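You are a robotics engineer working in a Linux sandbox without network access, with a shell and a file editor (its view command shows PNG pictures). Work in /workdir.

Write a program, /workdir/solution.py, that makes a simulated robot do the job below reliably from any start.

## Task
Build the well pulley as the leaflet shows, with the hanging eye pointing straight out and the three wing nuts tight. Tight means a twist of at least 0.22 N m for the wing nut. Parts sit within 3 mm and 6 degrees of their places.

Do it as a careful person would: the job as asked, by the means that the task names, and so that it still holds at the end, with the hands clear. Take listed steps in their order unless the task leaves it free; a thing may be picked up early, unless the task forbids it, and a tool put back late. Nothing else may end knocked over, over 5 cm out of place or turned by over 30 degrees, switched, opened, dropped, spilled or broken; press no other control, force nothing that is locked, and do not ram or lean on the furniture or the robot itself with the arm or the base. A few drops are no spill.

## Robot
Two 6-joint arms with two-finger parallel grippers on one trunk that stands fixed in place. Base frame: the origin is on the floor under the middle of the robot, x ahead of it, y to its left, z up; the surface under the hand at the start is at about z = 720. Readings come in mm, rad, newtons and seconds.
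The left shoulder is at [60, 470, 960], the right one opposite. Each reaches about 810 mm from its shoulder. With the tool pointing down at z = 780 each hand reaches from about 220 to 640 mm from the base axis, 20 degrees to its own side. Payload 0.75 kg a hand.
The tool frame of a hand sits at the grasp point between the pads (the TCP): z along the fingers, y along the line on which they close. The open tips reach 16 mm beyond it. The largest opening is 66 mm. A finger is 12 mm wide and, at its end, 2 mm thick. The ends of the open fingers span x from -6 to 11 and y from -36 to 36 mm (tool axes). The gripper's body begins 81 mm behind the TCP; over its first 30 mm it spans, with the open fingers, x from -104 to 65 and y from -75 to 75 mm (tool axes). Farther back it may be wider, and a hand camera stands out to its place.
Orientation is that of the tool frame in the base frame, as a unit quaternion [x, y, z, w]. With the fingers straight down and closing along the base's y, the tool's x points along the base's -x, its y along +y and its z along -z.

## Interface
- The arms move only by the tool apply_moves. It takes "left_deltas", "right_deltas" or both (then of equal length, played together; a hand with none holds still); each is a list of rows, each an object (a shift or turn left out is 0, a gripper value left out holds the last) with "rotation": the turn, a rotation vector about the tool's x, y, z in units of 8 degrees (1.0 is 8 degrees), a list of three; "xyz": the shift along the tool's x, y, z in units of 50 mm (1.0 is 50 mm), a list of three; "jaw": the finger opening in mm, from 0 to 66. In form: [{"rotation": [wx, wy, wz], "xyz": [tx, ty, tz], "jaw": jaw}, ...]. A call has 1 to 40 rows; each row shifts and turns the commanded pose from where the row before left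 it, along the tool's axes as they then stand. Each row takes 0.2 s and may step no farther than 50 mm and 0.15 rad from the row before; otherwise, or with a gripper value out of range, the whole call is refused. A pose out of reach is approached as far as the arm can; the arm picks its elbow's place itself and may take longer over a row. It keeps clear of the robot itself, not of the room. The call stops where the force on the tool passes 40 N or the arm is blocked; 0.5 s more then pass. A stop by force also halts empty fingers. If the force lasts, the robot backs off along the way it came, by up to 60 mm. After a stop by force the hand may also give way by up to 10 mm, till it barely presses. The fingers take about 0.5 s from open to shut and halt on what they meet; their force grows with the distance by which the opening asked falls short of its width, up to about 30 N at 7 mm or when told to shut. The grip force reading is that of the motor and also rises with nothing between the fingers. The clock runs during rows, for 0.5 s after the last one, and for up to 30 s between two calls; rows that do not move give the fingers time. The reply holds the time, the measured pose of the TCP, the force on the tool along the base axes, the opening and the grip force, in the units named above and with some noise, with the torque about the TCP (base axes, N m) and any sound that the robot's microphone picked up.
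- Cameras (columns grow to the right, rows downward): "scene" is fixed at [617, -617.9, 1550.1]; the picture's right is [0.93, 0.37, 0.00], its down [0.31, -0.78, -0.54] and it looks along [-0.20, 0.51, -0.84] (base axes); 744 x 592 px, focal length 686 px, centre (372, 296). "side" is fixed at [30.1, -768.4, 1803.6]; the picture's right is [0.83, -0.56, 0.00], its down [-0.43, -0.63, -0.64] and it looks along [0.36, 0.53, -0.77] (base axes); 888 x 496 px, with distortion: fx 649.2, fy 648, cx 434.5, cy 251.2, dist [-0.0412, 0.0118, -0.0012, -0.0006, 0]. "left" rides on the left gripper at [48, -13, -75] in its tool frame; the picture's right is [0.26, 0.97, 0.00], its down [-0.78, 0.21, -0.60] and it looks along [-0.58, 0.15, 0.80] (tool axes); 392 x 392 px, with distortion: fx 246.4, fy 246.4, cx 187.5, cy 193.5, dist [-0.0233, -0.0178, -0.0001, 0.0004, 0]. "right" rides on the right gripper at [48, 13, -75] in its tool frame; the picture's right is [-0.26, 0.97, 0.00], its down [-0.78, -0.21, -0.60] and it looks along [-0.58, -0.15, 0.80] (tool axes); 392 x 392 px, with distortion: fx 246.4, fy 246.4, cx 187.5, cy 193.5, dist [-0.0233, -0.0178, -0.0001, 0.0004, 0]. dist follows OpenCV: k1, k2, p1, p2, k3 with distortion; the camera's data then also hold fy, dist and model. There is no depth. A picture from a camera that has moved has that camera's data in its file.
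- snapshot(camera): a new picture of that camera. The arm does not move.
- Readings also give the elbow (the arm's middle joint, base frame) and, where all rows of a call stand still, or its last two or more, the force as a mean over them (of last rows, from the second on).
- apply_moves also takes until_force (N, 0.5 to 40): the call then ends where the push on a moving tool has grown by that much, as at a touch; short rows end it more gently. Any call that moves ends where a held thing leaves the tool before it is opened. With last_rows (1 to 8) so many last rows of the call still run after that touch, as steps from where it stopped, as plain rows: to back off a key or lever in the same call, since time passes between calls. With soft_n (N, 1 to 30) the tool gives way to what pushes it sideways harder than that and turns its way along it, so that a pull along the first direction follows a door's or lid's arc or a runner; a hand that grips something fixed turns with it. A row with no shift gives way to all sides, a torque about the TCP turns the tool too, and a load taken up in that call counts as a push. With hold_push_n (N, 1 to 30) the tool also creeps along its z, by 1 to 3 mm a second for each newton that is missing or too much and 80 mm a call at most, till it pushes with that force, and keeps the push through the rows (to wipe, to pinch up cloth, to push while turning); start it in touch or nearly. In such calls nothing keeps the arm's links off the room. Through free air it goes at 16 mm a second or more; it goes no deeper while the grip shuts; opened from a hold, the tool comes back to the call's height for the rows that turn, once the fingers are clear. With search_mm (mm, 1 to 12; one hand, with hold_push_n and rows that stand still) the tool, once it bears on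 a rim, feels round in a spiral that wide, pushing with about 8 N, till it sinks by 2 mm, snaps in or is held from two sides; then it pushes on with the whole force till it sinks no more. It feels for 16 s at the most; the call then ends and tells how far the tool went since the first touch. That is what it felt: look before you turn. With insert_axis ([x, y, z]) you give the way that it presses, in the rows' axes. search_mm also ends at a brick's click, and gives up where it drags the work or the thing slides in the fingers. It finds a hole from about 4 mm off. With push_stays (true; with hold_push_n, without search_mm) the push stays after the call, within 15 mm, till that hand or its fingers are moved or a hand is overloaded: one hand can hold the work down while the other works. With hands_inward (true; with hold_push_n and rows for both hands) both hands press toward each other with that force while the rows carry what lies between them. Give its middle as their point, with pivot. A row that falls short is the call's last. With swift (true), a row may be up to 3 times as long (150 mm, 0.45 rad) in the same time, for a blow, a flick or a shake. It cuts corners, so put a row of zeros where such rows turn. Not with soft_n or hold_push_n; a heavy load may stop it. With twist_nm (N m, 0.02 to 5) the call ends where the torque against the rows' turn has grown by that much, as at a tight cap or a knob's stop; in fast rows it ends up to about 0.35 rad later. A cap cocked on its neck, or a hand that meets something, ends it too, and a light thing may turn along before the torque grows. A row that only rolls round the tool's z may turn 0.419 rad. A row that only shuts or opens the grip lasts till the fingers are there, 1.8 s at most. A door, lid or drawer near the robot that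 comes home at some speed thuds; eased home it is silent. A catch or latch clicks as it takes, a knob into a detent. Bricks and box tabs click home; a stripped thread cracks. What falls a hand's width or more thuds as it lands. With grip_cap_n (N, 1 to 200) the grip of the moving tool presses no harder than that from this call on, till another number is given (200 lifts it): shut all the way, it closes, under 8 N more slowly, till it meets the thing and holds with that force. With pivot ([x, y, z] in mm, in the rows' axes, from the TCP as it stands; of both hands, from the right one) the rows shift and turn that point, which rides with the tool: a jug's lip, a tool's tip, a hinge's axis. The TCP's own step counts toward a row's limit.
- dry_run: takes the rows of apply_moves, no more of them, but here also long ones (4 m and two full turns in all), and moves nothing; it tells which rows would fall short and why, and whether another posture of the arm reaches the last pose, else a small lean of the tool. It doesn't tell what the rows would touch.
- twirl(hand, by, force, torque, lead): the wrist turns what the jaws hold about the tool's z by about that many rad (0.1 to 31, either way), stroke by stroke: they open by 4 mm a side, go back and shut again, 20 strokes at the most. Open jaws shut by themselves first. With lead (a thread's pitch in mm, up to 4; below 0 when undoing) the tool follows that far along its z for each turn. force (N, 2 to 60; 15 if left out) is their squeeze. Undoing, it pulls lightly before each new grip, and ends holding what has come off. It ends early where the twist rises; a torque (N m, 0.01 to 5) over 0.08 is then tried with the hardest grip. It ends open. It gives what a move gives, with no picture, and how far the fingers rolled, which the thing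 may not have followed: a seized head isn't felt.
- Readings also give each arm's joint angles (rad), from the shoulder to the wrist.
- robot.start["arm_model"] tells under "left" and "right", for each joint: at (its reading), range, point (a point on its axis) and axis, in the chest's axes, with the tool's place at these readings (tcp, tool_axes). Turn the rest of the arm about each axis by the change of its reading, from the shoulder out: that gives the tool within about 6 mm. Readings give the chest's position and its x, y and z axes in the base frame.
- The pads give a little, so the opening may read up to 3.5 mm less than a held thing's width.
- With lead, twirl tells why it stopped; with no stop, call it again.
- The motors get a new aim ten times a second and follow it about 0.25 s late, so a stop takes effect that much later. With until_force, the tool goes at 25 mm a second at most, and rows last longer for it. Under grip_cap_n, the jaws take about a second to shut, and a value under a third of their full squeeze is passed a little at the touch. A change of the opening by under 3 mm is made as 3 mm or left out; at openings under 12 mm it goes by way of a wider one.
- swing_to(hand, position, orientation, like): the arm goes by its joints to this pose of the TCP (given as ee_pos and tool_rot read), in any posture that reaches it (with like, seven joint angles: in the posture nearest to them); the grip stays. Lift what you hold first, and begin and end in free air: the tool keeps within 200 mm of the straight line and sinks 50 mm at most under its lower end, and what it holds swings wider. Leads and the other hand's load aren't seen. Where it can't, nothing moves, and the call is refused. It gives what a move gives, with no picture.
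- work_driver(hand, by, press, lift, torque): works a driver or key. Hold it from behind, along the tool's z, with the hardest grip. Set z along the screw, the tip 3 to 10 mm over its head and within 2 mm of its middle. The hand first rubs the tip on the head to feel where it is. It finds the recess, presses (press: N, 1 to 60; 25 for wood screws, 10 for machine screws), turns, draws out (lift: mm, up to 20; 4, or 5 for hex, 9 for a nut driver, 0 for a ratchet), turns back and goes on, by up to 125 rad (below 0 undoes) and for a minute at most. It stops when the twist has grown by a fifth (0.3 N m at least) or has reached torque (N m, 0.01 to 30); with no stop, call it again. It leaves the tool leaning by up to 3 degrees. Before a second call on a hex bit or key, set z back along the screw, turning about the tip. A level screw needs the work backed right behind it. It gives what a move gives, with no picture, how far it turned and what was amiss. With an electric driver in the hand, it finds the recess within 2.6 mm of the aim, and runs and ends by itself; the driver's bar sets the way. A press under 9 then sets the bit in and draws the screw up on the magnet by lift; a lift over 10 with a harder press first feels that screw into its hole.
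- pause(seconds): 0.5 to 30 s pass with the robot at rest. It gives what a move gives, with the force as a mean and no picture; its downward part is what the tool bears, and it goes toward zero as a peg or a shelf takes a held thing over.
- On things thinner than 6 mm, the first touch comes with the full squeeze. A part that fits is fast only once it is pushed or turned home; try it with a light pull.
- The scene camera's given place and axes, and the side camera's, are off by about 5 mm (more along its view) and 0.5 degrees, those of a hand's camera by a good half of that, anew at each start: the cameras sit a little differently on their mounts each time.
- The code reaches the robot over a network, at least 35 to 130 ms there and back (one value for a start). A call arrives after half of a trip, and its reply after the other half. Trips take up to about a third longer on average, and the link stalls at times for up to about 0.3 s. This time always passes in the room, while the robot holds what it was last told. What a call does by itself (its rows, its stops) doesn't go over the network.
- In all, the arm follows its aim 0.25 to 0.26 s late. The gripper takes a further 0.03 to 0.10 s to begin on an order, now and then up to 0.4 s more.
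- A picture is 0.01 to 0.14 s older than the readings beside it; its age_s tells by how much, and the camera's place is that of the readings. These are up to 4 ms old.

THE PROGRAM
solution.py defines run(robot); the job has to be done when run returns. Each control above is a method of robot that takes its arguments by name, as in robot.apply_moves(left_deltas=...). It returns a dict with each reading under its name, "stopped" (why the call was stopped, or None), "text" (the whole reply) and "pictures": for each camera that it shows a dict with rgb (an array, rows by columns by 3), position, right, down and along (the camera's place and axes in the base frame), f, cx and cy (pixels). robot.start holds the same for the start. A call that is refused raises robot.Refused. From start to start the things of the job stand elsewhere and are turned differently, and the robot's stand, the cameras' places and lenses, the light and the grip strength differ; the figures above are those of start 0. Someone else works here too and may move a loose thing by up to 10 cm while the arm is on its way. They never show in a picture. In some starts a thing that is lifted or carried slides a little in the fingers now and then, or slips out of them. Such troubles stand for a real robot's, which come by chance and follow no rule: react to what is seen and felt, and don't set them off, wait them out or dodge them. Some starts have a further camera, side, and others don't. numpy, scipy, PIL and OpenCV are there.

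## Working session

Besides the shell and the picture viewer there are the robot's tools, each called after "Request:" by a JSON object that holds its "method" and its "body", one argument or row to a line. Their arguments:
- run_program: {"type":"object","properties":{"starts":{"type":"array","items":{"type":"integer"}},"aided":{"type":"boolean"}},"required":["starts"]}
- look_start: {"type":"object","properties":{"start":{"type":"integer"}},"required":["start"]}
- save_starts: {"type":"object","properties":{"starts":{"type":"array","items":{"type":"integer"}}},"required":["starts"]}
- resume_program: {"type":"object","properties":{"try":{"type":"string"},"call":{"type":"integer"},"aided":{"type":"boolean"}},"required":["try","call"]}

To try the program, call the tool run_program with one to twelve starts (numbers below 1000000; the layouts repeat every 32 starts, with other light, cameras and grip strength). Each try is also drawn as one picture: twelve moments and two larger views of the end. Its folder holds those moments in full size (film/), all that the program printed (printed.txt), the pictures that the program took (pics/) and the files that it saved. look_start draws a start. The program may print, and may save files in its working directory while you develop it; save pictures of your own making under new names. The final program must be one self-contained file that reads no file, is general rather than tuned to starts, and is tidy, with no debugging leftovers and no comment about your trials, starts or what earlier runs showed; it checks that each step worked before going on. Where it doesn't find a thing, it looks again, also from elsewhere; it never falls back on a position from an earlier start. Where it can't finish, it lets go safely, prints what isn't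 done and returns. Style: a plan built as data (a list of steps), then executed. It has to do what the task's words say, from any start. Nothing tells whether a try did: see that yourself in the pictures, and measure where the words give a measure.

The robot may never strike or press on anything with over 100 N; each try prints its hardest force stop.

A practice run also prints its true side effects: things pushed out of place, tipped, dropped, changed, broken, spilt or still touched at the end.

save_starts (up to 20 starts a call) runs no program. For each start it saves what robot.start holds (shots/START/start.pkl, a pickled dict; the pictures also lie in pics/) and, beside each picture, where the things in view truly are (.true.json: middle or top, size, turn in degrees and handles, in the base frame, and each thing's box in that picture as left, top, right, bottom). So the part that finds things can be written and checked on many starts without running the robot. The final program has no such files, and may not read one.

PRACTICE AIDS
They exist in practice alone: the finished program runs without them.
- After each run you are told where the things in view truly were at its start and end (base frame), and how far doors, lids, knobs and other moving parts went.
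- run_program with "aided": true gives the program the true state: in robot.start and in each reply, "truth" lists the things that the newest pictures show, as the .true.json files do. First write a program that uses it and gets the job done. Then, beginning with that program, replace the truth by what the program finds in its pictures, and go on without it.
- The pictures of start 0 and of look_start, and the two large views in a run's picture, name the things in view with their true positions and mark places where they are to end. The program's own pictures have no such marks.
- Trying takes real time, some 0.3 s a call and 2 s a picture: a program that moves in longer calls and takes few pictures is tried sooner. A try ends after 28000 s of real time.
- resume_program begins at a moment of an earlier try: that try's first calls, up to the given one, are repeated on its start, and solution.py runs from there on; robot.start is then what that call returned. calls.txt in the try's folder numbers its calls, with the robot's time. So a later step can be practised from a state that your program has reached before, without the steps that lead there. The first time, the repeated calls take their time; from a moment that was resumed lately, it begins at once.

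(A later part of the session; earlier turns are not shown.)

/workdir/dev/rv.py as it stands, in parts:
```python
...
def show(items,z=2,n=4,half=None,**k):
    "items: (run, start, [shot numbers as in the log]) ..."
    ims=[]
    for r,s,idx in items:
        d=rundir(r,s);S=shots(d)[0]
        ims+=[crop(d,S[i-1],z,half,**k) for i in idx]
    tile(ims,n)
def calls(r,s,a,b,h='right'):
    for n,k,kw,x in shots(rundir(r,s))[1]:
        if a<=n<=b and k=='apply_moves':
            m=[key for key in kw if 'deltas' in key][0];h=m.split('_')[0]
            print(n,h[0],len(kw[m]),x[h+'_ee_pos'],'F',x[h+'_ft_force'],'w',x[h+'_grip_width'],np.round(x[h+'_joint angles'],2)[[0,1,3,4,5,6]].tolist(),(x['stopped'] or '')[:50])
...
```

```bash
cd /workdir; cat src/p9a_building.py src/p9c_plan.py
```

```text
# ------------------------------------------------------------------------------------------------------ building

@dataclass(frozen=True)
class Seat:
    """Where a part belongs, in the studded strap's axes: along it, and over its foot."""
    kind: str
    along: float
    height: float

    def pose(self, height=None, yaw=0.0):
        return flat((self.along, 0, self.height if height is None else height), yaw)

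    @property
    def reached(self):
        """The height to which the part slips by itself; a nut stops where its thread bears."""
        return STUD_TOP - 4 if self.kind == "nut" else self.height


LOW_WASHER, BUSH, WHEEL, HIGH_WASHER = Seat("washer", 0, 4), Seat("bush", 0, 8), Seat("wheel", 0, 8), Seat("washer", 0, 35)
SLEEVE, EYE, TOP_STRAP = Seat("sleeve", -PITCH, 4), Seat("eye", PITCH, 4), Seat("drilled strap", 0, 39)
NUTS = [Seat("nut", along, 43) for along in (PITCH, 0, -PITCH)]
SLANTS = {"nut": (12, 24, 30), "bush": (8,), "sleeve": (8,)}     # degrees from which a part that can lie rights itself
SEATED = vec(0.4, 0.4, 0.4, 0.01, 0.01, 0.03)     # the doubt about a part on a stud
HOPS = [level(2.4 * i) * radius for i, radius in enumerate((0, 0, 0.7, 0.7, 0.7, 1.3, 1.3, 1.3, 1.3, 2, 2, 2, 2))]


def stands(thing):
    return (thing.pose.axis[2] if thing.kind == "nut" else abs(thing.pose.axis[2])) > 0.8


class Stacker(Handler):
    """Puts the parts on the studs."""

    def __init__(self, robot):
        super().__init__(robot)
        self.seated = {}

    def stud(self, seat, height=STUD_TOP):
        return self.base.pose.out(seat.pose(height).p)

    # The studded strap

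    def building_costs(self, poses):
        """How awkward it is to build with the studded strap at each of some poses; infinite where it has no room."""
        studs = np.array([seat.pose(STUD_TOP).p for seat in NUTS]) @ poses.R.transpose(0, 2, 1) + poses.p[:, None]
        left, right = (least_tilts(hand, studs) / DEG for hand in self.hands.values())
        pulley = np.vstack([self.base.shape.cloud[::5]] + [seat.pose().out(SHAPES[seat.kind].cloud[::5]) for seat in (WHEEL, EYE)])
        points = pulley @ poses.R.transpose(0, 2, 1) + poses.p[:, None]
        free = np.all([(points[..., 2] - self.room(self.base).height(points + level(a) * 8)).min(1) > -1.5
                       for a in np.arange(4) * np.pi / 2], 0)
        turned = np.abs(np.arctan2(poses.R[:, 0, 0], -poses.R[:, 1, 0])) / DEG
        # The right hand brings the small parts; the left one has to bring the large ones to the middle.
        bringing = 0.3 * right.max(1) + 0.2 * left[:, 1] + 2 * np.maximum(left[:, 1] - 30, 0)
        return np.where(free, np.minimum(left, right).max(1) + bringing + 0.1 * turned, np.inf)

    def lay_out(self):
        """Sees that the studded strap lies flat on the mat, where both hands reach its studs."""
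        places = [flat((x, y, 5), turn * DEG) for x in range(-48, 49, 8) for y in range(-58, 11, 17) for turn in range(-18, 19, 6)]
        places = stack([place for place in places if np.all(np.abs(place.out(np.outer((-PITCH, PITCH), X))[:, :2]) < (125, 60))])
        for _ in range(3):
            self.locate(self.base)
            poses = self.mat.pose @ places
            costs = self.building_costs(poses)
            if self.on_mat(self.base.pose) and self.building_costs(self.base.pose[None])[0] <= costs.min() + 8:
                return
            goals = Goals(poses, (costs - costs.min()) / 4, 1.5)
            plan = self.plan(self.base, goals)
            if plan is None:
                raise Trouble("no grip takes the studded strap to the mat")
            self.take(self.base, plan, 12)
            self.set_down(plan.hand, self.base, goals, 12)
        raise Trouble("the studded strap does not stay where it is laid")

    # Bringing a part to its stud

    def seat_goals(self, seat):
        spins = {"eye": SPINS[:1], "drilled strap": SPINS[::12]}.get(seat.kind, SPINS)
        fall = {"washer": 8, "bush": 32, "sleeve": 34, "nut": 0}.get(seat.kind, 3)
        poses = self.base.pose @ seat.pose(seat.reached) @ spins
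        return Goals(poses, np.zeros(len(spins.p)), fall)

    def rearrange(self, thing, seat, lying):
        """Moves a part to a free place from which it is easier to fit, upright if one grip can do that well.

        False if no grip moves it.
        """
        hands, spots = self.hands.values(), self.spots_for(thing)
        reach = np.min([least_tilts(hand, spots) ** 2 + (least_tilts(hand, self.stud(seat)) / 0.7) ** 4 for hand in hands], 0)
        # A part that is let go at a slant rights itself.
        slants = {0: 0} | {sign * tilt: tilt / 20 for tilt in SLANTS.get(thing.kind, ()) for sign in (1, -1)}
        upright = goals_at(spots, thing.kind, slants)
        upright.costs += np.repeat(2 * reach, len(slants) * len(SPINS.p))
        goals, plan = upright, self.plan(thing, upright, 16.0)
        if lying and (plan is None or plan.cost > 5):
            turned = goals_at(spots, thing.kind, {117: 2.0, 88: 2.5} if thing.kind == "nut" else {90: 2.0})
            turned.costs += onward_costs(hands, self.room(thing), thing.kind, turned.poses, upright)
            better = self.plan(thing, turned, plan.cost if plan else 22.0)
            goals, plan = (turned, better) if better else (goals, plan)
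        if plan:
            self.take(thing, plan)
            self.set_down(plan.hand, thing, goals)
        return plan is not None

    def choose(self, seat):
        """The loose part to fit next. One that is close to the pulley may be in the way, and comes first."""
        def rank(thing):
            place, tilt, near = (thing.lost_at, np.pi, 90) if thing.pose is None else (thing.pose.p, thing.pose.tilt, 45)
            in_the_way = self.base.shape.distance(self.base.pose.into(place[None]))[0] < near
            return thing.tries + (-2.5 if in_the_way else tilt / 4)

        thing = min((thing for thing in self.all(seat.kind) if thing.holder is None), key=rank)
        thing.tries += 1
        return thing

    def fetch(self, thing, seat):
        """Takes a loose part so that it can go on to its stud; returns the hand."""
        for moves in range(4):
            lying = thing.kind in SLANTS and not stands(thing)
            plan = self.plan(thing, self.seat_goals(seat), 2.5 + moves if lying else 7 + 5 * moves)
            if plan or moves == 3 or not self.rearrange(thing, seat, lying):
                break
            self.locate(thing)
        plan = plan or self.plan(thing, self.seat_goals(seat), 16.0)
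        if plan is None:
            self.drag_clear(thing)
            raise Trouble(f"no grip takes the {thing.kind} to its stud")
        self.take(thing, plan)
        return plan.hand

    def put_on(self, hand, thing, seat):
        """Lowers a held part over its stud, and lets it go at its seat or as near to it as the hand can come."""
        leave = plan_leaving(hand, self.room(), self.held_grip(hand, thing), self.seat_goals(seat))
        if leave is None:
            raise Trouble(f"the hand cannot bring the {thing.kind} to its stud as it holds it")

        def tool(height):
            goal = self.seat_goals(seat).poses[leave.index]
            return Pose(self.stud(seat, height), goal.R) @ thing.pose.inv()

        def foot():
            return self.base.pose.into(self.where(thing).p) - X * seat.along

        def watch():
            view = self.check_hold(hand, thing)
            if self.support(self.base) < 0.33 and self.refit([view], self.base, np.outer((2, 5), SHOVE)) < 0.4:
                raise Trouble("the studded strap is not where it was seen")

        def enter(gate, hops):
            for aside in hops:
                watch()
                self.settle(hand, tool(gate + 2.5).shifted(aside), thing.pose.p, (0.55, 1.2), 7)
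                short = self.lower(hand, tool(gate - 6).shifted(aside), thing.pose.p, 2.5, slack)
                watch()
                if foot()[2] < gate - 2.4 and norm(foot()[:2]) < 4:
                    return True
                if short > 3 and seat is not TOP_STRAP and norm(foot()[:2]) < 4:
                    self.tracker.touch(thing, self.base, self.joints(), gate - 0.2)
                self.rise(hand, 3.5 + max(gate + 2.5 - foot()[2], 2))
            return False

        def slide(height):
            """Lowers the part along the stud, which guides it; the hand turns no more."""
            self.lower(hand, hand.tool.shifted(self.stud(seat, height) - self.where(thing).p), thing.pose.p, 3.5, slack)

        slack = (0.25, 1.0, (0.3 if seat is TOP_STRAP else 0.8) * DEG)
        self.travel(hand, tool(STUD_TOP + 22))
        watch()
        self.straight(hand, tool(STUD_TOP + 8), 6)
        if not enter(STUD_TOP, HOPS):
            raise Trouble(f"the {thing.kind} does not go on to its stud")
        if seat is WHEEL:
            slide(HIGH_WASHER.height + 5)
            enter(HIGH_WASHER.height, HOPS[1:5])
        # A part that has swivelled in the fingers would jam on the stud, but slides down once it is let go.
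        if seat.kind != "nut" and (self.where(thing).tilt < 7 * DEG or thing.shape.radius > 30):
            slide(seat.height + leave.rise)
        height = foot()[2]
        if seat is TOP_STRAP:
            self.shake(hand)
        self.let_go(hand, thing)
        self.expect_on(thing, seat)
        self.rise(hand, STUD_TOP + 28 - height)

    def shake(self, hand):
        """Shakes the drilled strap between loose fingers, so that it drops off the shoulders under the threads."""
        star = np.repeat([sign * level(angle)[:2] for angle in vec(0, 90, 45, 135) * DEG for sign in (1, -1)] + [(0, 0)], 3, 0)
        self.relax(hand, 0)
        self.set_jaw(hand, 48)
        self.send(hand, hand.rows_for([hand.aim + vec(0.65 * u, 0, 0, 0, 1.5 * v, 0) * DEG for u, v in star]))
        self.tracker.doubt(self.base, 2 * SHOVE)

    def expect_on(self, thing, seat):
        self.tracker.put(thing, seat.pose(seat.reached, (self.base.pose.inv() @ self.where(thing)).yaw), SEATED, self.base)
        self.seated[seat] = thing

    # Checking and correcting what is on the studs

    def look_again(self):
        """Makes sure where the studded strap is, with what is on it."""
        if self.base.pose is not None:
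            views = self.look_at([self.base.pose.p + Z * 25] * 2, 210, self.base)
            if self.refit(views, self.base, np.outer((2, 6, 12), SHOVE), 0.7) > 0.5:
                return
        if WHEEL in self.seated:
            self.find_by_wheel()
        elif self.mat.pose is not None:
            self.locate(self.base)

    def find_by_wheel(self):
        """Finds the studded strap under the wheel, and how it is turned about that."""
        last = self.base.pose
        views = self.look_over(last.p, self.base)
        wheel = self.search(views, last.p - 130, last.p + 130, 1.5, self.base).sightings("wheel", 3, [5 + WHEEL.height])[0]
        place = np.r_[wheel.pose.out(SHAPES["wheel"].centre)[:2], last.p[2]]
        scenes = [(view, [(SHAPES["wheel"], wheel.pose)]) for view in views]
        pose = max((flat(place, last.yaw + turn * DEG) for turn in range(-70, 71, 2)),
                   key=lambda each: edge_share(scenes, self.base.shape, each))
        self.tracker.put(self.base, pose, (1, 1, 1, 0.01, 0.01, 0.02), seen_by=views[-1])
        if self.refit(views[-2:], self.base, np.outer((1, 4), SHOVE), 0.7) < 0.5:
            self.base.pose = last
            raise Trouble("the pulley is nowhere to be seen")

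    def measure(self, seat, hand=None):
        """Finds how high on its stud a part is and how it is turned, in a picture from a hand or in two new ones.

        False if the pictures do not show it there.
        """
        def evidence(height, yaw):
            return edge_share(scenes, thing.shape, self.base.pose @ seat.pose(height, yaw))

        thing = self.seated[seat]
        self.tracker.doubt(self.base, 1.5 * SHOVE)
        point = self.where(thing).out(thing.shape.centre)
        views = [self.look(hand, self.others(thing))] if hand else self.look_at([point] * 2, 130 + thing.shape.radius, thing)
        scenes = [(view, self.tracker.hiders(view, thing)) for view in views]
        height = expected = float(np.clip(thing.pose.p[2], seat.height, seat.reached))
        covered = TOP_STRAP in self.seated and seat.height < TOP_STRAP.height
        heights = [seat.height] if covered else [expected, *np.arange(seat.height, STUD_TOP + 1.5)]
        yaw, turns = thing.pose.yaw, {"eye": range(-90, 91, 2), "wheel": range(-45, 45, 4), "nut": range(-90, 90, 5)}.get(seat.kind)
        for _ in range(2 if turns else 1):
            yaw += DEG * max(turns or [0], key=lambda turn: evidence(height, yaw + turn * DEG) * (1 + 0.2 / (1 + (turn / 12) ** 2)))
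            height = max(heights, key=lambda each: evidence(each, yaw) * (1.25 if each == expected else 1))
        self.tracker.put(thing, seat.pose(height, yaw), SEATED, self.base)
        self.tracker.update(views, [thing])
        return thing.support > 0.36

    def press_home(self, seat):
        """Presses a part down its stud with the fingertips."""
        thing, hand = self.seated[seat], self.nearer_hand(self.stud(seat))
        length = thing.shape.corners[:, 2].max()
        top = max(thing.pose.p[2] + length, STUD_TOP) + 12
        tool = upright_tool(hand, self.stud(seat, top), self.base.pose.yaw, TIP, 0)
        self.travel(hand, tool, 22 if seat is WHEEL else 11)
        self.look(hand)
        for aside in HOPS[1:5]:
            goal = Pose(self.stud(seat, seat.height + length - 1) + aside - tool.R @ TIP, tool.R)
            if self.lower(hand, goal, Z * 16, 3.0) < 2.5:
                break
        self.rise(hand, top + 15 - seat.height - length)

    def foot_on_stud(self, thing, seat):
        """The height of the foot of a part that has been found on its stud; None if it is elsewhere."""
        half = thing.shape.corners[:, 2].max() / 2
        x, y, z = self.base.pose.into(thing.pose.out(Z * half))
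        return z - half if stands(thing) and np.hypot(x - seat.along, y) < 3 and z - half < STUD_TOP - 2 else None

    def bring(self, thing, seat):
        """Takes a part to its stud and lets it go there; returns the hand."""
        hand = self.fetch(thing, seat)
        try:
            self.put_on(hand, thing, seat)
        except Trouble:
            # A part that has slipped right over its stud is first looked for there.
            if not self.still_holds(hand) and norm((self.where(thing).p - self.stud(seat))[:2]) < 5:
                self.tracker.put(thing, self.base.pose @ seat.pose(seat.reached), ASTRAY)
            raise
        return hand

    def fit(self, seat):
        """Puts a part on its stud, and sees that it has gone down to its seat."""
        hand, highest = None, seat.reached + 2.2
        if seat not in self.seated:
            thing = self.choose(seat)
            self.locate(thing)
            foot = self.foot_on_stud(thing, seat)
            if foot is None:
                hand = self.bring(thing, seat)
            else:
                self.expect_on(thing, seat)
                if foot < highest:
                    return
        thing = self.seated[seat]
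        if hand and self.measure(seat, hand) and thing.pose.p[2] < highest:
            return
        for _ in range(3):
            if not self.measure(seat):
                break
            if thing.pose.p[2] < highest:
                return
            self.press_home(seat)
        del self.seated[seat]
        self.tracker.put(thing, self.where(thing), ASTRAY)
        raise Trouble(f"the {thing.kind} is not seen on its seat")

    def bed_strap(self):
        """Sees that both ends of the drilled strap have come right down, and shakes it again till they have."""
        strap = self.seated[TOP_STRAP]
        for shakes in range(4):
            views = self.look_at([self.stud(TOP_STRAP, 40)] * 2, 180, strap)
            self.tracker.doubt(strap, (0.7, 0.7, 1.5, 0.01, 0.012, 0.01))
            self.tracker.update(views)
            if strap.pose.out(np.outer((-PITCH, PITCH), X))[:, 2].max() < TOP_STRAP.height + 1.5 + 0.25 * shakes:
                return
            hand = self.nearer_hand(self.stud(TOP_STRAP))
            self.reach_for(hand, strap, lambda: upright_tool(hand, self.stud(TOP_STRAP, 42), self.base.pose.yaw, PAD, 0), 60, 20)
            self.shake(hand)
            self.set_jaw(hand, 60)
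            self.rise(hand, 45)
        raise Trouble("the drilled strap stays on the shoulders of the studs")

    def aim_eye(self):
        """Turns the eye straight out, by closing the fingers on its ring where that should be."""
        eye = self.seated[EYE]
        for pinches in range(12):
            if not self.measure(EYE):
                raise Trouble("the eye is not seen on its seat")
            if abs(eye.pose.yaw) < min(1.5 + 1.2 * pinches, 4) * DEG:
                return
            yaw = eye.pose.yaw - np.clip(eye.pose.yaw, -9 * DEG, 9 * DEG)
            hand = self.nearer_hand(self.stud(EYE))

            def tool():
                ring = self.base.pose @ EYE.pose(yaw=yaw)
                return upright_tool(hand, ring.out(vec(EYE_REACH, 0, 17.5)), ring.yaw, PAD, 0)

            self.reach_for(hand, eye, tool, 66, 30)
            self.set_jaw(hand, 41)
            self.set_jaw(hand, 60)
            self.rise(hand, 50)
            eye.pose = EYE.pose(eye.pose.p[2], yaw)
        raise Trouble("the eye does not stay straight")


# ------------------------------------------------------------------------------------------------------ the plan

@dataclass(frozen=True)
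class Step:
    """One step of the job: its aim, and the builder's methods that reach and check it, with their arguments."""
    aim: str
    methods: tuple
    arguments: tuple = ()

    def do(self, builder):
        for method in self.methods:
            getattr(builder, method)(*self.arguments)


PLAN = [
    Step("find the kit", ("survey",)),
    Step("lay the studded strap on the mat", ("lay_out",)),
    Step("put a washer on the middle stud", ("fit",), (LOW_WASHER,)),
    Step("put the bush on the middle stud", ("fit",), (BUSH,)),
    Step("put the wheel on the bush", ("fit",), (WHEEL,)),
    Step("put the second washer on the middle stud", ("fit",), (HIGH_WASHER,)),
    Step("put the sleeve on one end stud", ("fit",), (SLEEVE,)),
    Step("put the eye on the other end stud", ("fit",), (EYE,)),
    Step("put the drilled strap on the studs", ("fit",), (TOP_STRAP,)),
    Step("bring the drilled strap right down", ("bed_strap",)),
    Step("point the eye straight out", ("aim_eye",)),
    Step("tighten a wing nut over the eye", ("fit", "tighten"), (NUTS[0],)),
    Step("tighten a wing nut over the wheel", ("fit", "tighten"), (NUTS[1],)),
    Step("tighten a wing nut over the sleeve", ("fit", "tighten"), (NUTS[2],)),
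    Step("check the pulley", ("check_pulley",)),
]
TRIES = 7


def succeeds(*actions):
    """Runs some actions; says what went wrong, if anything did."""
    try:
        for action in actions:
            action()
    except Exception as trouble:
        print(f"  {trouble}")
        return False
    return True


def carry_out(step, builder):
    for attempt in range(TRIES):
        if succeeds(*[builder.look_again] * (attempt > 0), lambda: step.do(builder)):
            return True
        if not any(succeeds(builder.recover) for _ in range(3)):
            succeeds(builder.give_up_holds)
    return False


def run(robot):
    builder = Builder(robot)
    left = list(PLAN)
    while left and carry_out(left[0], builder):
        print(f"Done: {left.pop(0).aim}.")
    any(succeeds(builder.withdraw) for _ in range(3))
    if left:
        print("Not done: " + "; ".join(step.aim for step in left) + ".")
```

```bash
cd /workdir; for s in 133 138; do echo == $s; grep -v "lowered left -\?0\.[0-6]" runs/027_start$s/log.txt | cut -c1-150 | tail -52 | head -40; done
```

```text
== 133
[1425|241]  rearrange True
[1425|241]  plan 7560 0.9s right cost 7.03 w39 tilt 31 rise 1.9
[1425|241]  plan 2160 0.3s None
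[1440|243]   lowered left 2.2 F10
[1451|245]  took w38.5 nut [ 402 -189  774] y-175 t116 s0.65 TRUE[ 401 -192  773] y-173 t116
[1452|245] TROUBLE  the right hand did not get there: stopped in row 16 (right hand): the held thing left the tool; the commanded pose is now the meas
[1452|245]  recover
[1458|247]  look_over
[1478|257]  inspect nut None
[1488|262]  inspect nut None
[1492|264]  inspect nut [ 415 -169  727] y-143 t120 s0.57 TRUE[ 415 -172  726] y-144 t117
[1492|264]  plan 24 0.1s None
[1492|264]  rearrange True
[1492|264]  plan 5040 0.4s None
[1492|264]  plan 1440 0.3s None
[1492|264]  plan 24 0.1s None
[1492|264]  DRAG
[1507|267]   lowered left 2.6 F11
[1509|267] TROUBLE  no grip takes the nut to its stud t2268 cpu154
[1509|267]  recover
[1519|271]  inspect nut [ 421 -168  729] y-142 t86 s0.60 TRUE[ 418 -172  728] y-140 t90
[1519|271]  plan 24 0.1s None
[1519|271]  rearrange True
[1519|271]  plan 7560 0.6s None
[1519|271]  plan 2160 0.3s None
[1519|271]  plan 24 0.1s None
[1519|271]  DRAG
[1533|274]   lowered left 5.4 F11
[1535|274] TROUBLE  no grip takes the nut to its stud t2323 cpu162
[1535|274]  recover
[1552|281]  inspect nut None
[1552|281]  look_over
[1573|291]  inspect nut None
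[1583|296]  inspect nut [ 409 -163  726] y-144 t118 s0.61 TRUE[ 407 -166  726] y-146 t117
[1583|296]  plan 24 0.1s None
[1583|296]  rearrange True
[1583|296]  plan 7560 0.5s None
[1583|296]  plan 2160 0.3s None
[1583|296]  plan 24 0.1s None
[1583|296]  DRAG
== 138
[1034|207]  plan 5544 0.5s None
[1034|207]  plan 1584 0.3s None
[1034|207]  plan 24 0.1s None
[1034|207]  DRAG
[1034|207] TROUBLE  no grip takes the nut to its stud t1610 cpu116
[1034|207]  recover
[1043|211]  inspect nut [ 351 -238  729] y84 t89 s0.70 TRUE[ 352 -238  728] y84 t89
[1043|211]  plan 24 0.1s None
[1043|211]  rearrange True
[1043|211]  plan 5376 0.5s None
[1043|211]  plan 1536 0.3s None
[1043|211]  plan 24 0.1s None
[1043|211]  DRAG
[1043|211] TROUBLE  no grip takes the nut to its stud t1645 cpu122
[1043|211]  recover
[1052|215]  inspect nut [ 352 -238  728] y81 t83 s0.66 TRUE[ 352 -238  728] y84 t89
[1052|215]  plan 24 0.1s None
[1052|215]  rearrange True
[1052|215]  plan 5544 0.5s None
[1052|215]  plan 1584 0.3s None
[1052|215]  plan 24 0.1s None
[1052|215]  DRAG
[1052|215] TROUBLE  no grip takes the nut to its stud t1673 cpu129
[1052|215]  recover
[1061|219]  inspect nut [ 351 -238  728] y85 t88 s0.72 TRUE[ 352 -238  728] y84 t89
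[1061|219]  plan 24 0.1s None
[1061|219]  rearrange True
[1061|219]  plan 5376 0.5s None
[1061|219]  plan 1536 0.3s None
[1061|219]  plan 24 0.1s None
[1061|219]  DRAG
[1061|219] TROUBLE  no grip takes the nut to its stud t1707 cpu135
[1061|219]  recover
[1070|223]  inspect nut [ 352 -239  728] y82 t85 s0.73 TRUE[ 352 -238  728] y84 t89
[1070|223]  plan 24 0.1s None
[1070|223]  rearrange True
[1070|223]  plan 5544 0.5s None
[1070|223]  plan 1584 0.3s None
[1070|223]  plan 24 0.2s None
[1070|223]  DRAG
```

```bash
cd /workdir; cat src/p8_handling.py; sed -n 135,325p src/p5_planning.py
```

```text
# ------------------------------------------------------------------------------------------------------ handling

SLIDE = vec(3, 0.3, 3, 0.03, 0.25, 0.05)     # how far a held thing may have slid in the fingers
SHOVE = vec(1, 1, 0, 0, 0, 0.014)            # a small push of a thing over the table
ASTRAY = vec(2, 2, 2, 0.1, 0.1, 0.1)         # the doubt about a thing that has yet to be looked for


class Handler(Scout):
    """Takes things and sets them down."""

    def lower(self, hand, goal, point, step=2.0, slack=(0.25, 1.0, 0.8 * DEG)):
        """Lowers a point of the tool to its place at goal, till it is there, bears on something or goes astray.

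        Returns how far above its place the point has stayed.
        """
        def height():
            return (hand.tool.out(point) - goal.out(point))[2]

        def stray():
            return vec(norm((hand.tool.out(point) - goal.out(point))[:2]), norm(rotvec(goal.R @ hand.tool.R.T)))

        forces, push, allowed = [], 0.0, stray() + (5, 6 * DEG)
        for _ in range(80):
            before = height()
            if before < 0.6 or np.any(stray() > allowed):
                break
            wanted = min(step, before) + push
            self.follow(hand, [hand.correction(goal.shifted(Z * (before - wanted)), point, slack)], free=False)
            moved = before - height()
            if moved > 0.4 * min(step, before):
                forces.append(hand.force[2])
                if not push:
                    hand.learn(hand.sent, moved)
                push = 0.5 * push if moved < step else 0.0
            elif push > 12 or (push > 1 and hand.force[2] > max(np.median(forces or [4]), 2) + 4):
                break
            else:
                push += 1.6
        return height()

    def reach_for(self, hand, thing, tool, opening, depth, sink=0.0):
        """Brings the open fingers from above to a pose that tool() gives anew after each picture of a thing.

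        Depth is how far the thing stands up between the fingers; they may sink a little more to meet the ground.
        """
        def above(height):
            goal = tool()
            return goal.shifted(unit(Z - goal.R[:, 1] * goal.R[2, 1]) * height)

        def watch():
            watched = thing.holder or thing
            if self.refit([self.view(hand)], watched, np.outer((0, 2, 5), SHOVE)) < watched.least_support + 0.03:
                self.shunned.append(tool())
                raise Trouble(f"the {thing.kind} is not where it was seen")

        self.travel(hand, above(max(depth, 10) + 22), opening)
        watch()
        self.straight(hand, above(depth + 5), 8)
        watch()
        self.settle(hand, above(depth + 4), PAD, (0.8, 2), 3)
        if self.lower(hand, above(0), PAD, 3.0) > 3:
            self.shunned.append(tool())
            raise Trouble(f"the fingers met something on their way to the {thing.kind}")
        self.settle(hand, above(0), PAD, (0.9, 1.2), 3, free=False)
        if sink:
            self.lower(hand, above(-sink), PAD, 1.5)
        if hand.force[2] > 3:
            self.relax(hand)
        self.look(hand)

    def jostle(self, point):
        """Allows for the board at a point to have slid under the fingers, with what lies on it."""
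        def over(board, place):
            return board.shape.distance(board.pose.into(vec(*place[:2], TABLE + 4)[None]))[0] < 15

        for board in (self.parts_board, self.wheel_board):
            if over(board, point):
                self.tracker.doubt(board, 1.5 * SHOVE, [thing for thing in self.tracker.known() if thing.kind in LOOKS
                                                        and thing.holder is None and over(board, thing.pose.p)])

    def take(self, thing, plan, lift=45):
        hand, grip = plan.hand, plan.grip
        thing.pose = thing.origin = thing.pose @ plan.like

        def tool():
            return (thing.pose @ grip.tool).shifted(Z * plan.rise)

        depth = thing.pose.out(thing.shape.corners)[:, 2].max() - tool().out(Z * 16)[2]
        self.reach_for(hand, thing, tool, grip.openings[1], depth, min(plan.rise, 1.2))
        self.set_jaw(hand, 0)
        self.jostle(thing.pose.p)
        if abs(hand.width + 1 - grip.width) > 3.5:
            self.shunned.append(tool())
            width = hand.width
            self.set_jaw(hand, grip.openings[1])
            raise Trouble(f"the fingers shut to {width} mm on the {thing.kind}")
        held = hand.tool.inv() @ thing.pose
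        middle = held.out(grip.tool.out(PAD))
        held = held.turned(swing(held.R @ grip.tool.R[:, 1], Y), middle).shifted(-Y * middle[1])
        self.tracker.put(thing, held, (0.7, 0.4, 0.7, 0.015, 0.04, 0.015), hand)
        hand.gripped = hand.width
        hand.unsettle()
        self.rise(hand, lift)
        self.check_hold(hand, thing)

    def still_holds(self, hand):
        return hand.width > max(hand.gripped - 5, 2)

    def check_hold(self, hand, thing):
        """Looks at a held thing, which may have slid in the fingers or out of them."""
        if not self.still_holds(hand):
            raise Trouble(f"the {thing.kind} has slipped out of the fingers")
        self.tracker.doubt(thing, (0.3, 0.05, 0.3, 0.003, 0.015, 0.003))
        if thing is not self.base:
            self.tracker.doubt(self.base, 0.4 * SHOVE)
        view = self.view(hand)
        if self.refit([view], thing, np.outer((0, 1, 2.5), SLIDE), 0.8) < thing.least_support + 0.03:
            raise Trouble(f"the {thing.kind} has turned in the fingers")
        return view

    def held_grip(self, hand, thing):
        return Grip(thing.pose.inv(), hand.gripped + 1)

    def let_go(self, hand, thing):
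        self.tracker.put(thing, self.where(thing), (1.5, 1.5, 1, 0.02, 0.02, 0.03))
        self.set_jaw(hand, min(hand.gripped + 1 + SPARE, 66))
        self.jostle(thing.pose.p)
        hand.unsettle()

    def set_down(self, hand, thing, goals, lift=40):
        leave = plan_leaving(hand, self.room(), self.held_grip(hand, thing), goals)
        if leave is None:
            raise Trouble(f"the hand finds no place for the {thing.kind} as it holds it")

        def tool(height):
            return goals.poses[leave.index].shifted(Z * height) @ thing.pose.inv()

        self.travel(hand, tool(lift))
        self.check_hold(hand, thing)
        self.straight(hand, tool(8), 6)
        self.settle(hand, tool(7), thing.pose.out(thing.shape.centre), (2, 2), 2)
        self.lower(hand, tool(-2), thing.pose.out(thing.shape.centre))
        self.relax(hand)
        self.let_go(hand, thing)
        self.rise(hand, 45)

    def drag_clear(self, thing):
        """Presses the fingertips on a thing that no grip can take, and drags it toward free and level ground."""
        room, points, centre = self.room(thing), thing.pose.out(thing.shape.cloud), thing.pose.out(thing.shape.centre)
        about = np.array([way * r for way in SPINS.R[:, 0] for r in (0.5 * thing.shape.radius, thing.shape.radius + 10)])

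        def blocked(way):
            return max((room.height(points + way * far) - points[:, 2]).max() for far in (8, 16, 24))

        def hindrance(way):
            return max(blocked(way), 1.5) + np.abs(room.height(centre + 25 * way + about) - points[:, 2].min()).mean()

        way, hand = min(SPINS.R[:, 0], key=hindrance), self.nearer_hand(centre)
        top = points[np.argmax(points[:, 2] - 0.5 * norm((points - centre)[:, :2], axis=1))]
        tools = Pose(top - OUTLOOKS @ TIP, OUTLOOKS)
        reach = cheapest(hand.strain(tools) + room.misgivings(tools),
                         lambda index: (room.crowding(tools[index].shifted(Z * 2), [0]), 0), patience=60)
        if reach and blocked(way) < 3:
            touch = thing.pose.inv() @ tools[reach.index]
            self.reach_for(hand, thing, lambda: thing.pose @ touch, 0, 3)
            self.lower(hand, hand.tool.shifted(-Z * 6), PAD, 1.5)
            self.straight(hand, hand.tool.shifted(25 * way - 2 * Z), 4, free=False)
            self.jostle(centre)
            self.tracker.put(thing, thing.pose.shifted(18 * way), ASTRAY)
            self.rise(hand, 45)

    def nearer_hand(self, point):
        return min(self.hands.values(), key=lambda hand: norm(point - hand.shoulder))

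    def plan(self, thing, goals, limit=12.0):
        return plan_transfer(self.hands.values(), self.room(thing), thing.kind, thing.pose, goals, limit)

    def spots_for(self, thing):
        """Some free places on the mat, on the boards, and on the table in front of the mat, which both hands reach."""
        grounds = [(ground.shape.solids[0].max(0), ground.pose) for ground in (self.mat, self.parts_board, self.wheel_board)]
        grounds.append(((115, 40, 0), self.mat.pose @ flat((0, -130, 0))))
        spots = free_spots(self.room(thing), grounds, max(thing.shape.radius, 24))
        if thing is not self.base and len(spots):
            spots = spots[self.base.shape.distance(self.base.pose.into(spots)) > 55]
        return spots[::1 + len(spots) // 45]

    def put_away(self, hand, thing):
        """Sets a held thing down on a free place, or else where it came from."""
        tilts = {0: 0, 88: 1.5, 117: 2} if thing.kind == "nut" else {0: 0, 90: 0} if thing.shape.radius < 30 else {0: 0}
        back = Goals(thing.origin @ likes(thing.kind), np.zeros(len(likes(thing.kind).p)), 6)
        for goals in (goals_at(self.spots_for(thing), thing.kind, tilts), back):
            if plan_leaving(hand, self.room(), self.held_grip(hand, thing), goals):
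                return self.set_down(hand, thing, goals)
        place = thing.origin.out(thing.shape.centre) - self.where(thing).out(thing.shape.centre)
        goal = hand.tool.shifted(place)
        self.travel(hand, goal.shifted(Z * 45))
        self.lower(hand, goal, PAD, 3.0)
        self.let_go(hand, thing)

    def recover(self):
        """Brings both hands into free air, empty."""
        for hand in self.hands.values():
            thing = self.held(hand)
            if thing and not self.still_holds(hand):
                self.lose(thing)
            if not self.held(hand) and hand.grip_force > 5:
                self.set_jaw(hand, min(hand.width + SPARE, 66))
            if hand.tool.p[2] < TABLE + 100 and self.held(hand) is not self.base:
                self.rise(hand, max(TABLE + 110 - hand.tool.p[2], 30))
            if self.held(hand):
                self.put_away(hand, thing)

    def give_up_holds(self):
        """Lowers what the hands still hold on to whatever is under it, and lets it go."""
        for hand in self.hands.values():
            thing = self.held(hand)
            if thing:
                with suppress(Trouble):
                    self.lower(hand, hand.tool.shifted(Z * (TABLE - hand.tool.p[2])), PAD, 4.0)
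                self.let_go(hand, thing)
                self.rise(hand, 45)
    cost: float
    index: int
    rise: float


def cheapest(costs, judge, limit=np.inf, patience=25):
    """The best of some candidates with these least costs; judge(index) gives the further cost and the rise."""
    best = None
    for index in np.argsort(costs)[:patience]:
        if not costs[index] < limit:
            break
        further, rise = judge(index)
        if costs[index] + further < limit:
            best = Reach(costs[index] + further, index, rise)
            limit = best.cost - 0.05
    return best


def pose_costs(hand, tools):
    """The cost of each pose, as far as the arm alone tells it; the closing line should lie level."""
    lean = np.abs(tools.R[:, 2, 1])
    return (np.maximum(hand.strain(tools), hand.strain(tools.shifted(Z * 25)))
            + np.where((lean < 0.65) & (tools.axis[:, 2] < -0.45), (lean / 0.3) ** 2, np.inf))


def least_tilts(hand, points):
    """How far the fingers have to point away from the shoulder for their tips to reach each point."""
    tilts, length = np.arange(0, 61, 1) * DEG, hand.palm + 16
    offsets = (points - hand.shoulder)[..., None, :]
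    wrists = np.hypot(norm(offsets[..., :2], axis=-1) - length * np.sin(tilts), offsets[..., 2] + length * np.cos(tilts))
    reach = np.abs(hand.upper + hand.fore * np.exp(1j * np.maximum(0.66 - 0.55 * tilts, 0.46)))
    return tilts[np.minimum((np.minimum.accumulate(wrists - reach, -1) > 0).sum(-1), len(tilts) - 1)]


def upright_tool(hand, place, yaw, point, roll):
    """The most upright pose with a point of the tool at a place and its x along yaw or against it.

    Of the two, it is the one at which the wrist is nearer to a roll.
    """
    lean = rot(cross(level(heading(place - hand.shoulder)), Z) * least_tilts(hand, place))
    tools = [Pose(place - R @ point, R) for R in (lean @ hand_axes(yaw), lean @ hand_axes(yaw + np.pi))]
    return min(tools, key=lambda tool: abs(hand.solve(tool)[5] - roll))


def plan_taking(hand, room, grip, poses, limit=np.inf):
    """At which of a thing's like poses a grip takes it best. Close over a surface, the fingers stay a little higher."""
    tools = poses @ grip.tool

    def judge(index):
        rise = np.clip(0.3 - room.finger_gap(tools[index], *grip.openings, far=1), 0, grip.leeway)
        return rise / 4 + room.crowding(tools[index].shifted(Z * rise), grip.openings), rise

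    return cheapest(room.rough_costs(hand, tools, grip, 2), judge, limit)


@dataclass
class Goals:
    """Poses in which a thing may be left, with their costs, and how far above them it may be let go."""
    poses: Pose
    costs: np.ndarray
    fall: float = 0.0


def plan_leaving(hand, room, grip, goals, limit=np.inf):
    """In which of the goals a grip leaves a thing best, and how far above it the fingers have to open."""
    tools = goals.poses @ grip.tool

    def judge(index):
        rises = np.r_[0:min(goals.fall, 5):1.5, 6:goals.fall:4, goals.fall]
        best = room.crowding(tools[index].shifted(Z * goals.fall), grip.openings) + goals.fall / 20, goals.fall
        for rise in rises[:-1]:
            tool = tools[index].shifted(Z * rise)
            if np.isfinite(best[0]) and rise / 20 < best[0] and np.isfinite(hand.strain(tool)):
                best = min(best, (room.crowding(tool, grip.openings) + rise / 20, rise))
        return best

    return cheapest(room.rough_costs(hand, tools, grip, goals.fall) + goals.costs, judge, limit)


@dataclass
class Transfer:
    """How a hand can take a thing to one of some goals; its grip holds for the thing's pose as it is tracked."""
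    cost: float
    hand: Hand
    like: Pose
    grip: Grip
    rise: float


def plan_transfer(hands, room, kind, pose, goals, limit):
    """The best way to take a thing from a pose to a goal with one grip, or None."""
    alike = likes(kind)
    poses = pose @ alike
    options = [(grip.cost + pose_costs(hand, poses @ grip.tool).min(), hand, grip) for hand in hands for grip in GRIPS[kind]]
    best = None
    for least, hand, grip in sorted(options, key=lambda option: option[0]):
        if least >= limit:
            break
        least_leave = (pose_costs(hand, goals.poses.shifted(Z * goals.fall) @ grip.tool) + goals.costs).min(initial=np.inf)
        take = least + least_leave < limit and plan_taking(hand, room, grip, poses, limit - grip.cost - least_leave)
        leave = take and plan_leaving(hand, room, grip, goals, limit - grip.cost - take.cost)
        if leave:
            best = Transfer(grip.cost + take.cost + leave.cost, hand, alike[take.index], grip, take.rise)
            limit = best.cost - 0.05
    return best


def onward_costs(hands, room, kind, poses, goals):
    """For many poses of a thing that lies on its side, about what it costs at least to take it on from there to some goals."""
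    alike, costs = likes(kind), np.full(len(poses.p), np.inf)
    alike = alike[np.abs(alike.R[:, 0, 0]) > 0.99]
    for hand in hands:
        for grip in GRIPS[kind]:
            leave = grip.cost + (room.rough_costs(hand, goals.poses @ grip.tool, grip, goals.fall) + goals.costs).min(initial=np.inf)
            for like in alike if np.isfinite(leave) else ():
                some = np.flatnonzero(costs > leave)
                costs[some] = np.minimum(costs[some], leave + room.rough_costs(hand, poses[some] @ like @ grip.tool, grip, 2))
    return costs


def free_spots(room, grounds, radius):
    """Points with level, free ground about them, on some grounds that are given by a top corner and a pose."""
    around = np.array([Z * 0] + [level(a) * r for r in np.arange(radius + 6, 0, -4) for a in np.arange(0, 6.28, 4 / r)])
    under = np.array([level(a) * 17 for a in np.arange(8) * np.pi / 4])
    spots = []
    for (x, y, z), pose in grounds:
        for spot in pose.out(np.array([(a, b, z) for a in np.arange(20 - x, x, 20) for b in np.arange(20 - y, y, 20)])):
            if room.height(spot + around).max() < spot[2] + 1.5 and room.height(spot + under).min() > spot[2] - 1.5:
                spots.append(spot)
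    return np.array(spots).reshape(-1, 3)


def goals_at(spots, kind, tilts):
    """The poses of a thing on spots, turned any way and tilted about its x; tilts maps degrees to costs."""
    shape = SHAPES[kind]
    R = np.vstack([SPINS.R @ rot(X * tilt * DEG) for tilt in tilts])
    offsets = -R @ shape.centre - np.outer((R[:, 2] @ (shape.corners - shape.centre).T).min(1), Z)
    poses = Pose((spots[:, None] + offsets).reshape(-1, 3), np.tile(R, (len(spots), 1, 1)))
    return Goals(poses, np.tile(np.repeat(vec(*tilts.values()), len(SPINS.p)), len(spots)), 1.5)


OUTLOOKS = np.array([hand_axes(yaw * DEG, tilt * DEG) for yaw in range(0, 360, 20) for tilt in (-30, -15, 0, 15)])


def plan_look(hands, room, point, distance, sights):
    """A hand and a pose from which it sees a point, as far as can be from some earlier lines of sight."""
    def option(hand):
        sight = OUTLOOKS @ hand.mount.R @ unit(vec(0, -0.2, 1))
        tools = Pose(point - sight * distance - OUTLOOKS @ hand.mount.p, OUTLOOKS)
        alike = sum(np.exp(-((sight - earlier) ** 2).sum(1) / 0.25) for earlier in sights)
        effort = np.abs((hand.inverse(tools) - hand.q) * vec(1, 1, 1, 0.3, 0.3, 0.15)).max(1)

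        def judge(index):
            eye, tool = point - sight[index] * distance, tools[index]
            blocked = sum(shape.hides(pose.into(point[None]), pose.into(eye), 4)[0] for shape, pose in room.pairs)
            cramped = room.gap(BODY, tool) < 20 or room.finger_gap(tool, 66, far=20) < 15
            return np.inf if cramped else 3.0 * blocked, 0

        reach = cheapest(hand.strain(tools) + room.misgivings(tools) + 3 * alike + 0.5 * effort, judge, patience=60)
        return (reach.cost, hand, tools[reach.index], sight[reach.index]) if reach else (np.inf, None, None, None)

    return min(map(option, hands), key=lambda found: found[0])[1:]


def plan_way(hand, room, goal, load=None, clearance=22, pace=26):
    """A path of the joints to goal that arches over the room. The load is the held (shape, pose in the tool)."""
    def gap(q):
        tool = hand.true(q)
        gaps = [room.gap(BODY, tool), room.finger_gap(tool, hand.width, far=30)]
        return min(gaps + [room.gap(load[0], tool @ load[1])] if load else gaps)

    def path(arch, shares):
        height = np.clip(np.minimum(shares, 1 - shares) / 0.25, 0, 1) * (arch > 0)
        along = shares if arch == 0 else np.clip((shares - 0.1) / 0.8, 0, 1)
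        return hand.q + np.outer(along, goal - hand.q) - np.outer(np.sin(height * np.pi / 2), vec(0, arch, 0, 0, 0, 0))

    length = np.abs((goal - hand.q) * vec(550, 550, 450, 220, 220, 190)).max()
    ends, best = (gap(hand.q), gap(goal)), None
    for arch in (0, 0.03, 0.07, 0.15, 0.25, 0.4, 0.6):
        steps = (length + 1100 * arch) / pace
        shares = np.linspace(0, 1, int(steps * 1.3) + 3)[1:-1]
        from_ends = steps * pace / 3 * np.c_[shares, 1 - shares]
        needed = np.minimum(clearance, (np.array(ends) - 2 + from_ends / 2).min(1))
        lack = max(need - gap(q) for need, q in zip(needed, path(arch, shares)))
        if best is None or lack < best[0] - 2:
            best = lack, path(arch, eased(steps))
        if lack <= 0:
            break
    if best[0] > 16:
        raise Trouble(f"the {hand.name} hand finds no free way")
    return best[1]
```

```bash
cd /workdir/dev; python3 -c "
from rv import *
show([(27,133,[263,264,265,266,267,272,273,274])],z=1,n=4);calls(27,133,1493,1509)"
```

```text
1493 r 20 [423.4, -180.8, 786.7] F [-5.7, -4.7, 2.3] w 0.0 [0.7, 0.67, 1.52, -0.06, 1.02, -0.01] 
1495 r 7 [422.0, -180.7, 760.6] F [-2.7, -0.8, 2.3] w 0.0 [0.69, 0.72, 1.53, -0.05, 0.96, -0.01] 
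1497 r 2 [424.2, -180.1, 759.9] F [-3.5, -1.3, 2.7] w 0.0 [0.68, 0.72, 1.53, -0.04, 0.95, -0.03] 
1498 r 2 [425.3, -179.4, 757.5] F [-0.8, -0.1, 3.6] w 0.0 [0.68, 0.72, 1.53, -0.03, 0.94, -0.04] 
1499 r 2 [424.5, -180.3, 755.1] F [0.4, 0.4, 2.1] w 0.0 [0.68, 0.73, 1.53, -0.03, 0.94, -0.04] 
1500 r 2 [424.0, -180.5, 754.9] F [0.7, 0.4, 2.7] w 0.0 [0.68, 0.73, 1.53, -0.03, 0.94, -0.04] 
1502 r 2 [424.2, -180.8, 752.3] F [-1.6, -3.9, 6.5] w 0.0 [0.68, 0.73, 1.53, -0.03, 0.94, -0.04] 
1503 r 2 [424.5, -180.7, 752.4] F [-4.9, -6.4, 6.6] w 0.0 [0.68, 0.73, 1.53, -0.03, 0.94, -0.04] 
1504 r 2 [425.9, -178.7, 751.8] F [-2.9, -1.4, 6.1] w 0.0 [0.68, 0.74, 1.53, -0.03, 0.92, -0.04] 
1505 r 2 [425.5, -178.6, 751.5] F [-1.1, -2.5, 7.5] w 0.0 [0.68, 0.74, 1.53, -0.03, 0.92, -0.04] 
1506 r 2 [426.0, -178.6, 751.3] F [-3.0, -3.8, 9.9] w 0.0 [0.68, 0.74, 1.53, -0.03, 0.92, -0.04] 
1507 r 2 [426.7, -178.6, 750.9] F [-1.4, -2.6, 10.6] w 0.0 [0.68, 0.74, 1.53, -0.03, 0.92, -0.04] 
1508 r 11 [448.7, -188.8, 748.8] F [-6.2, -4.8, 2.4] w 0.0 [0.64, 0.77, 1.47, -0.03, 0.94, -0.09] 
1509 r 12 [451.1, -188.8, 793.7] F [-0.8, -0.3, -4.9] w 0.0 [0.63, 0.69, 1.45, -0.02, 1.04, -0.1] 
```

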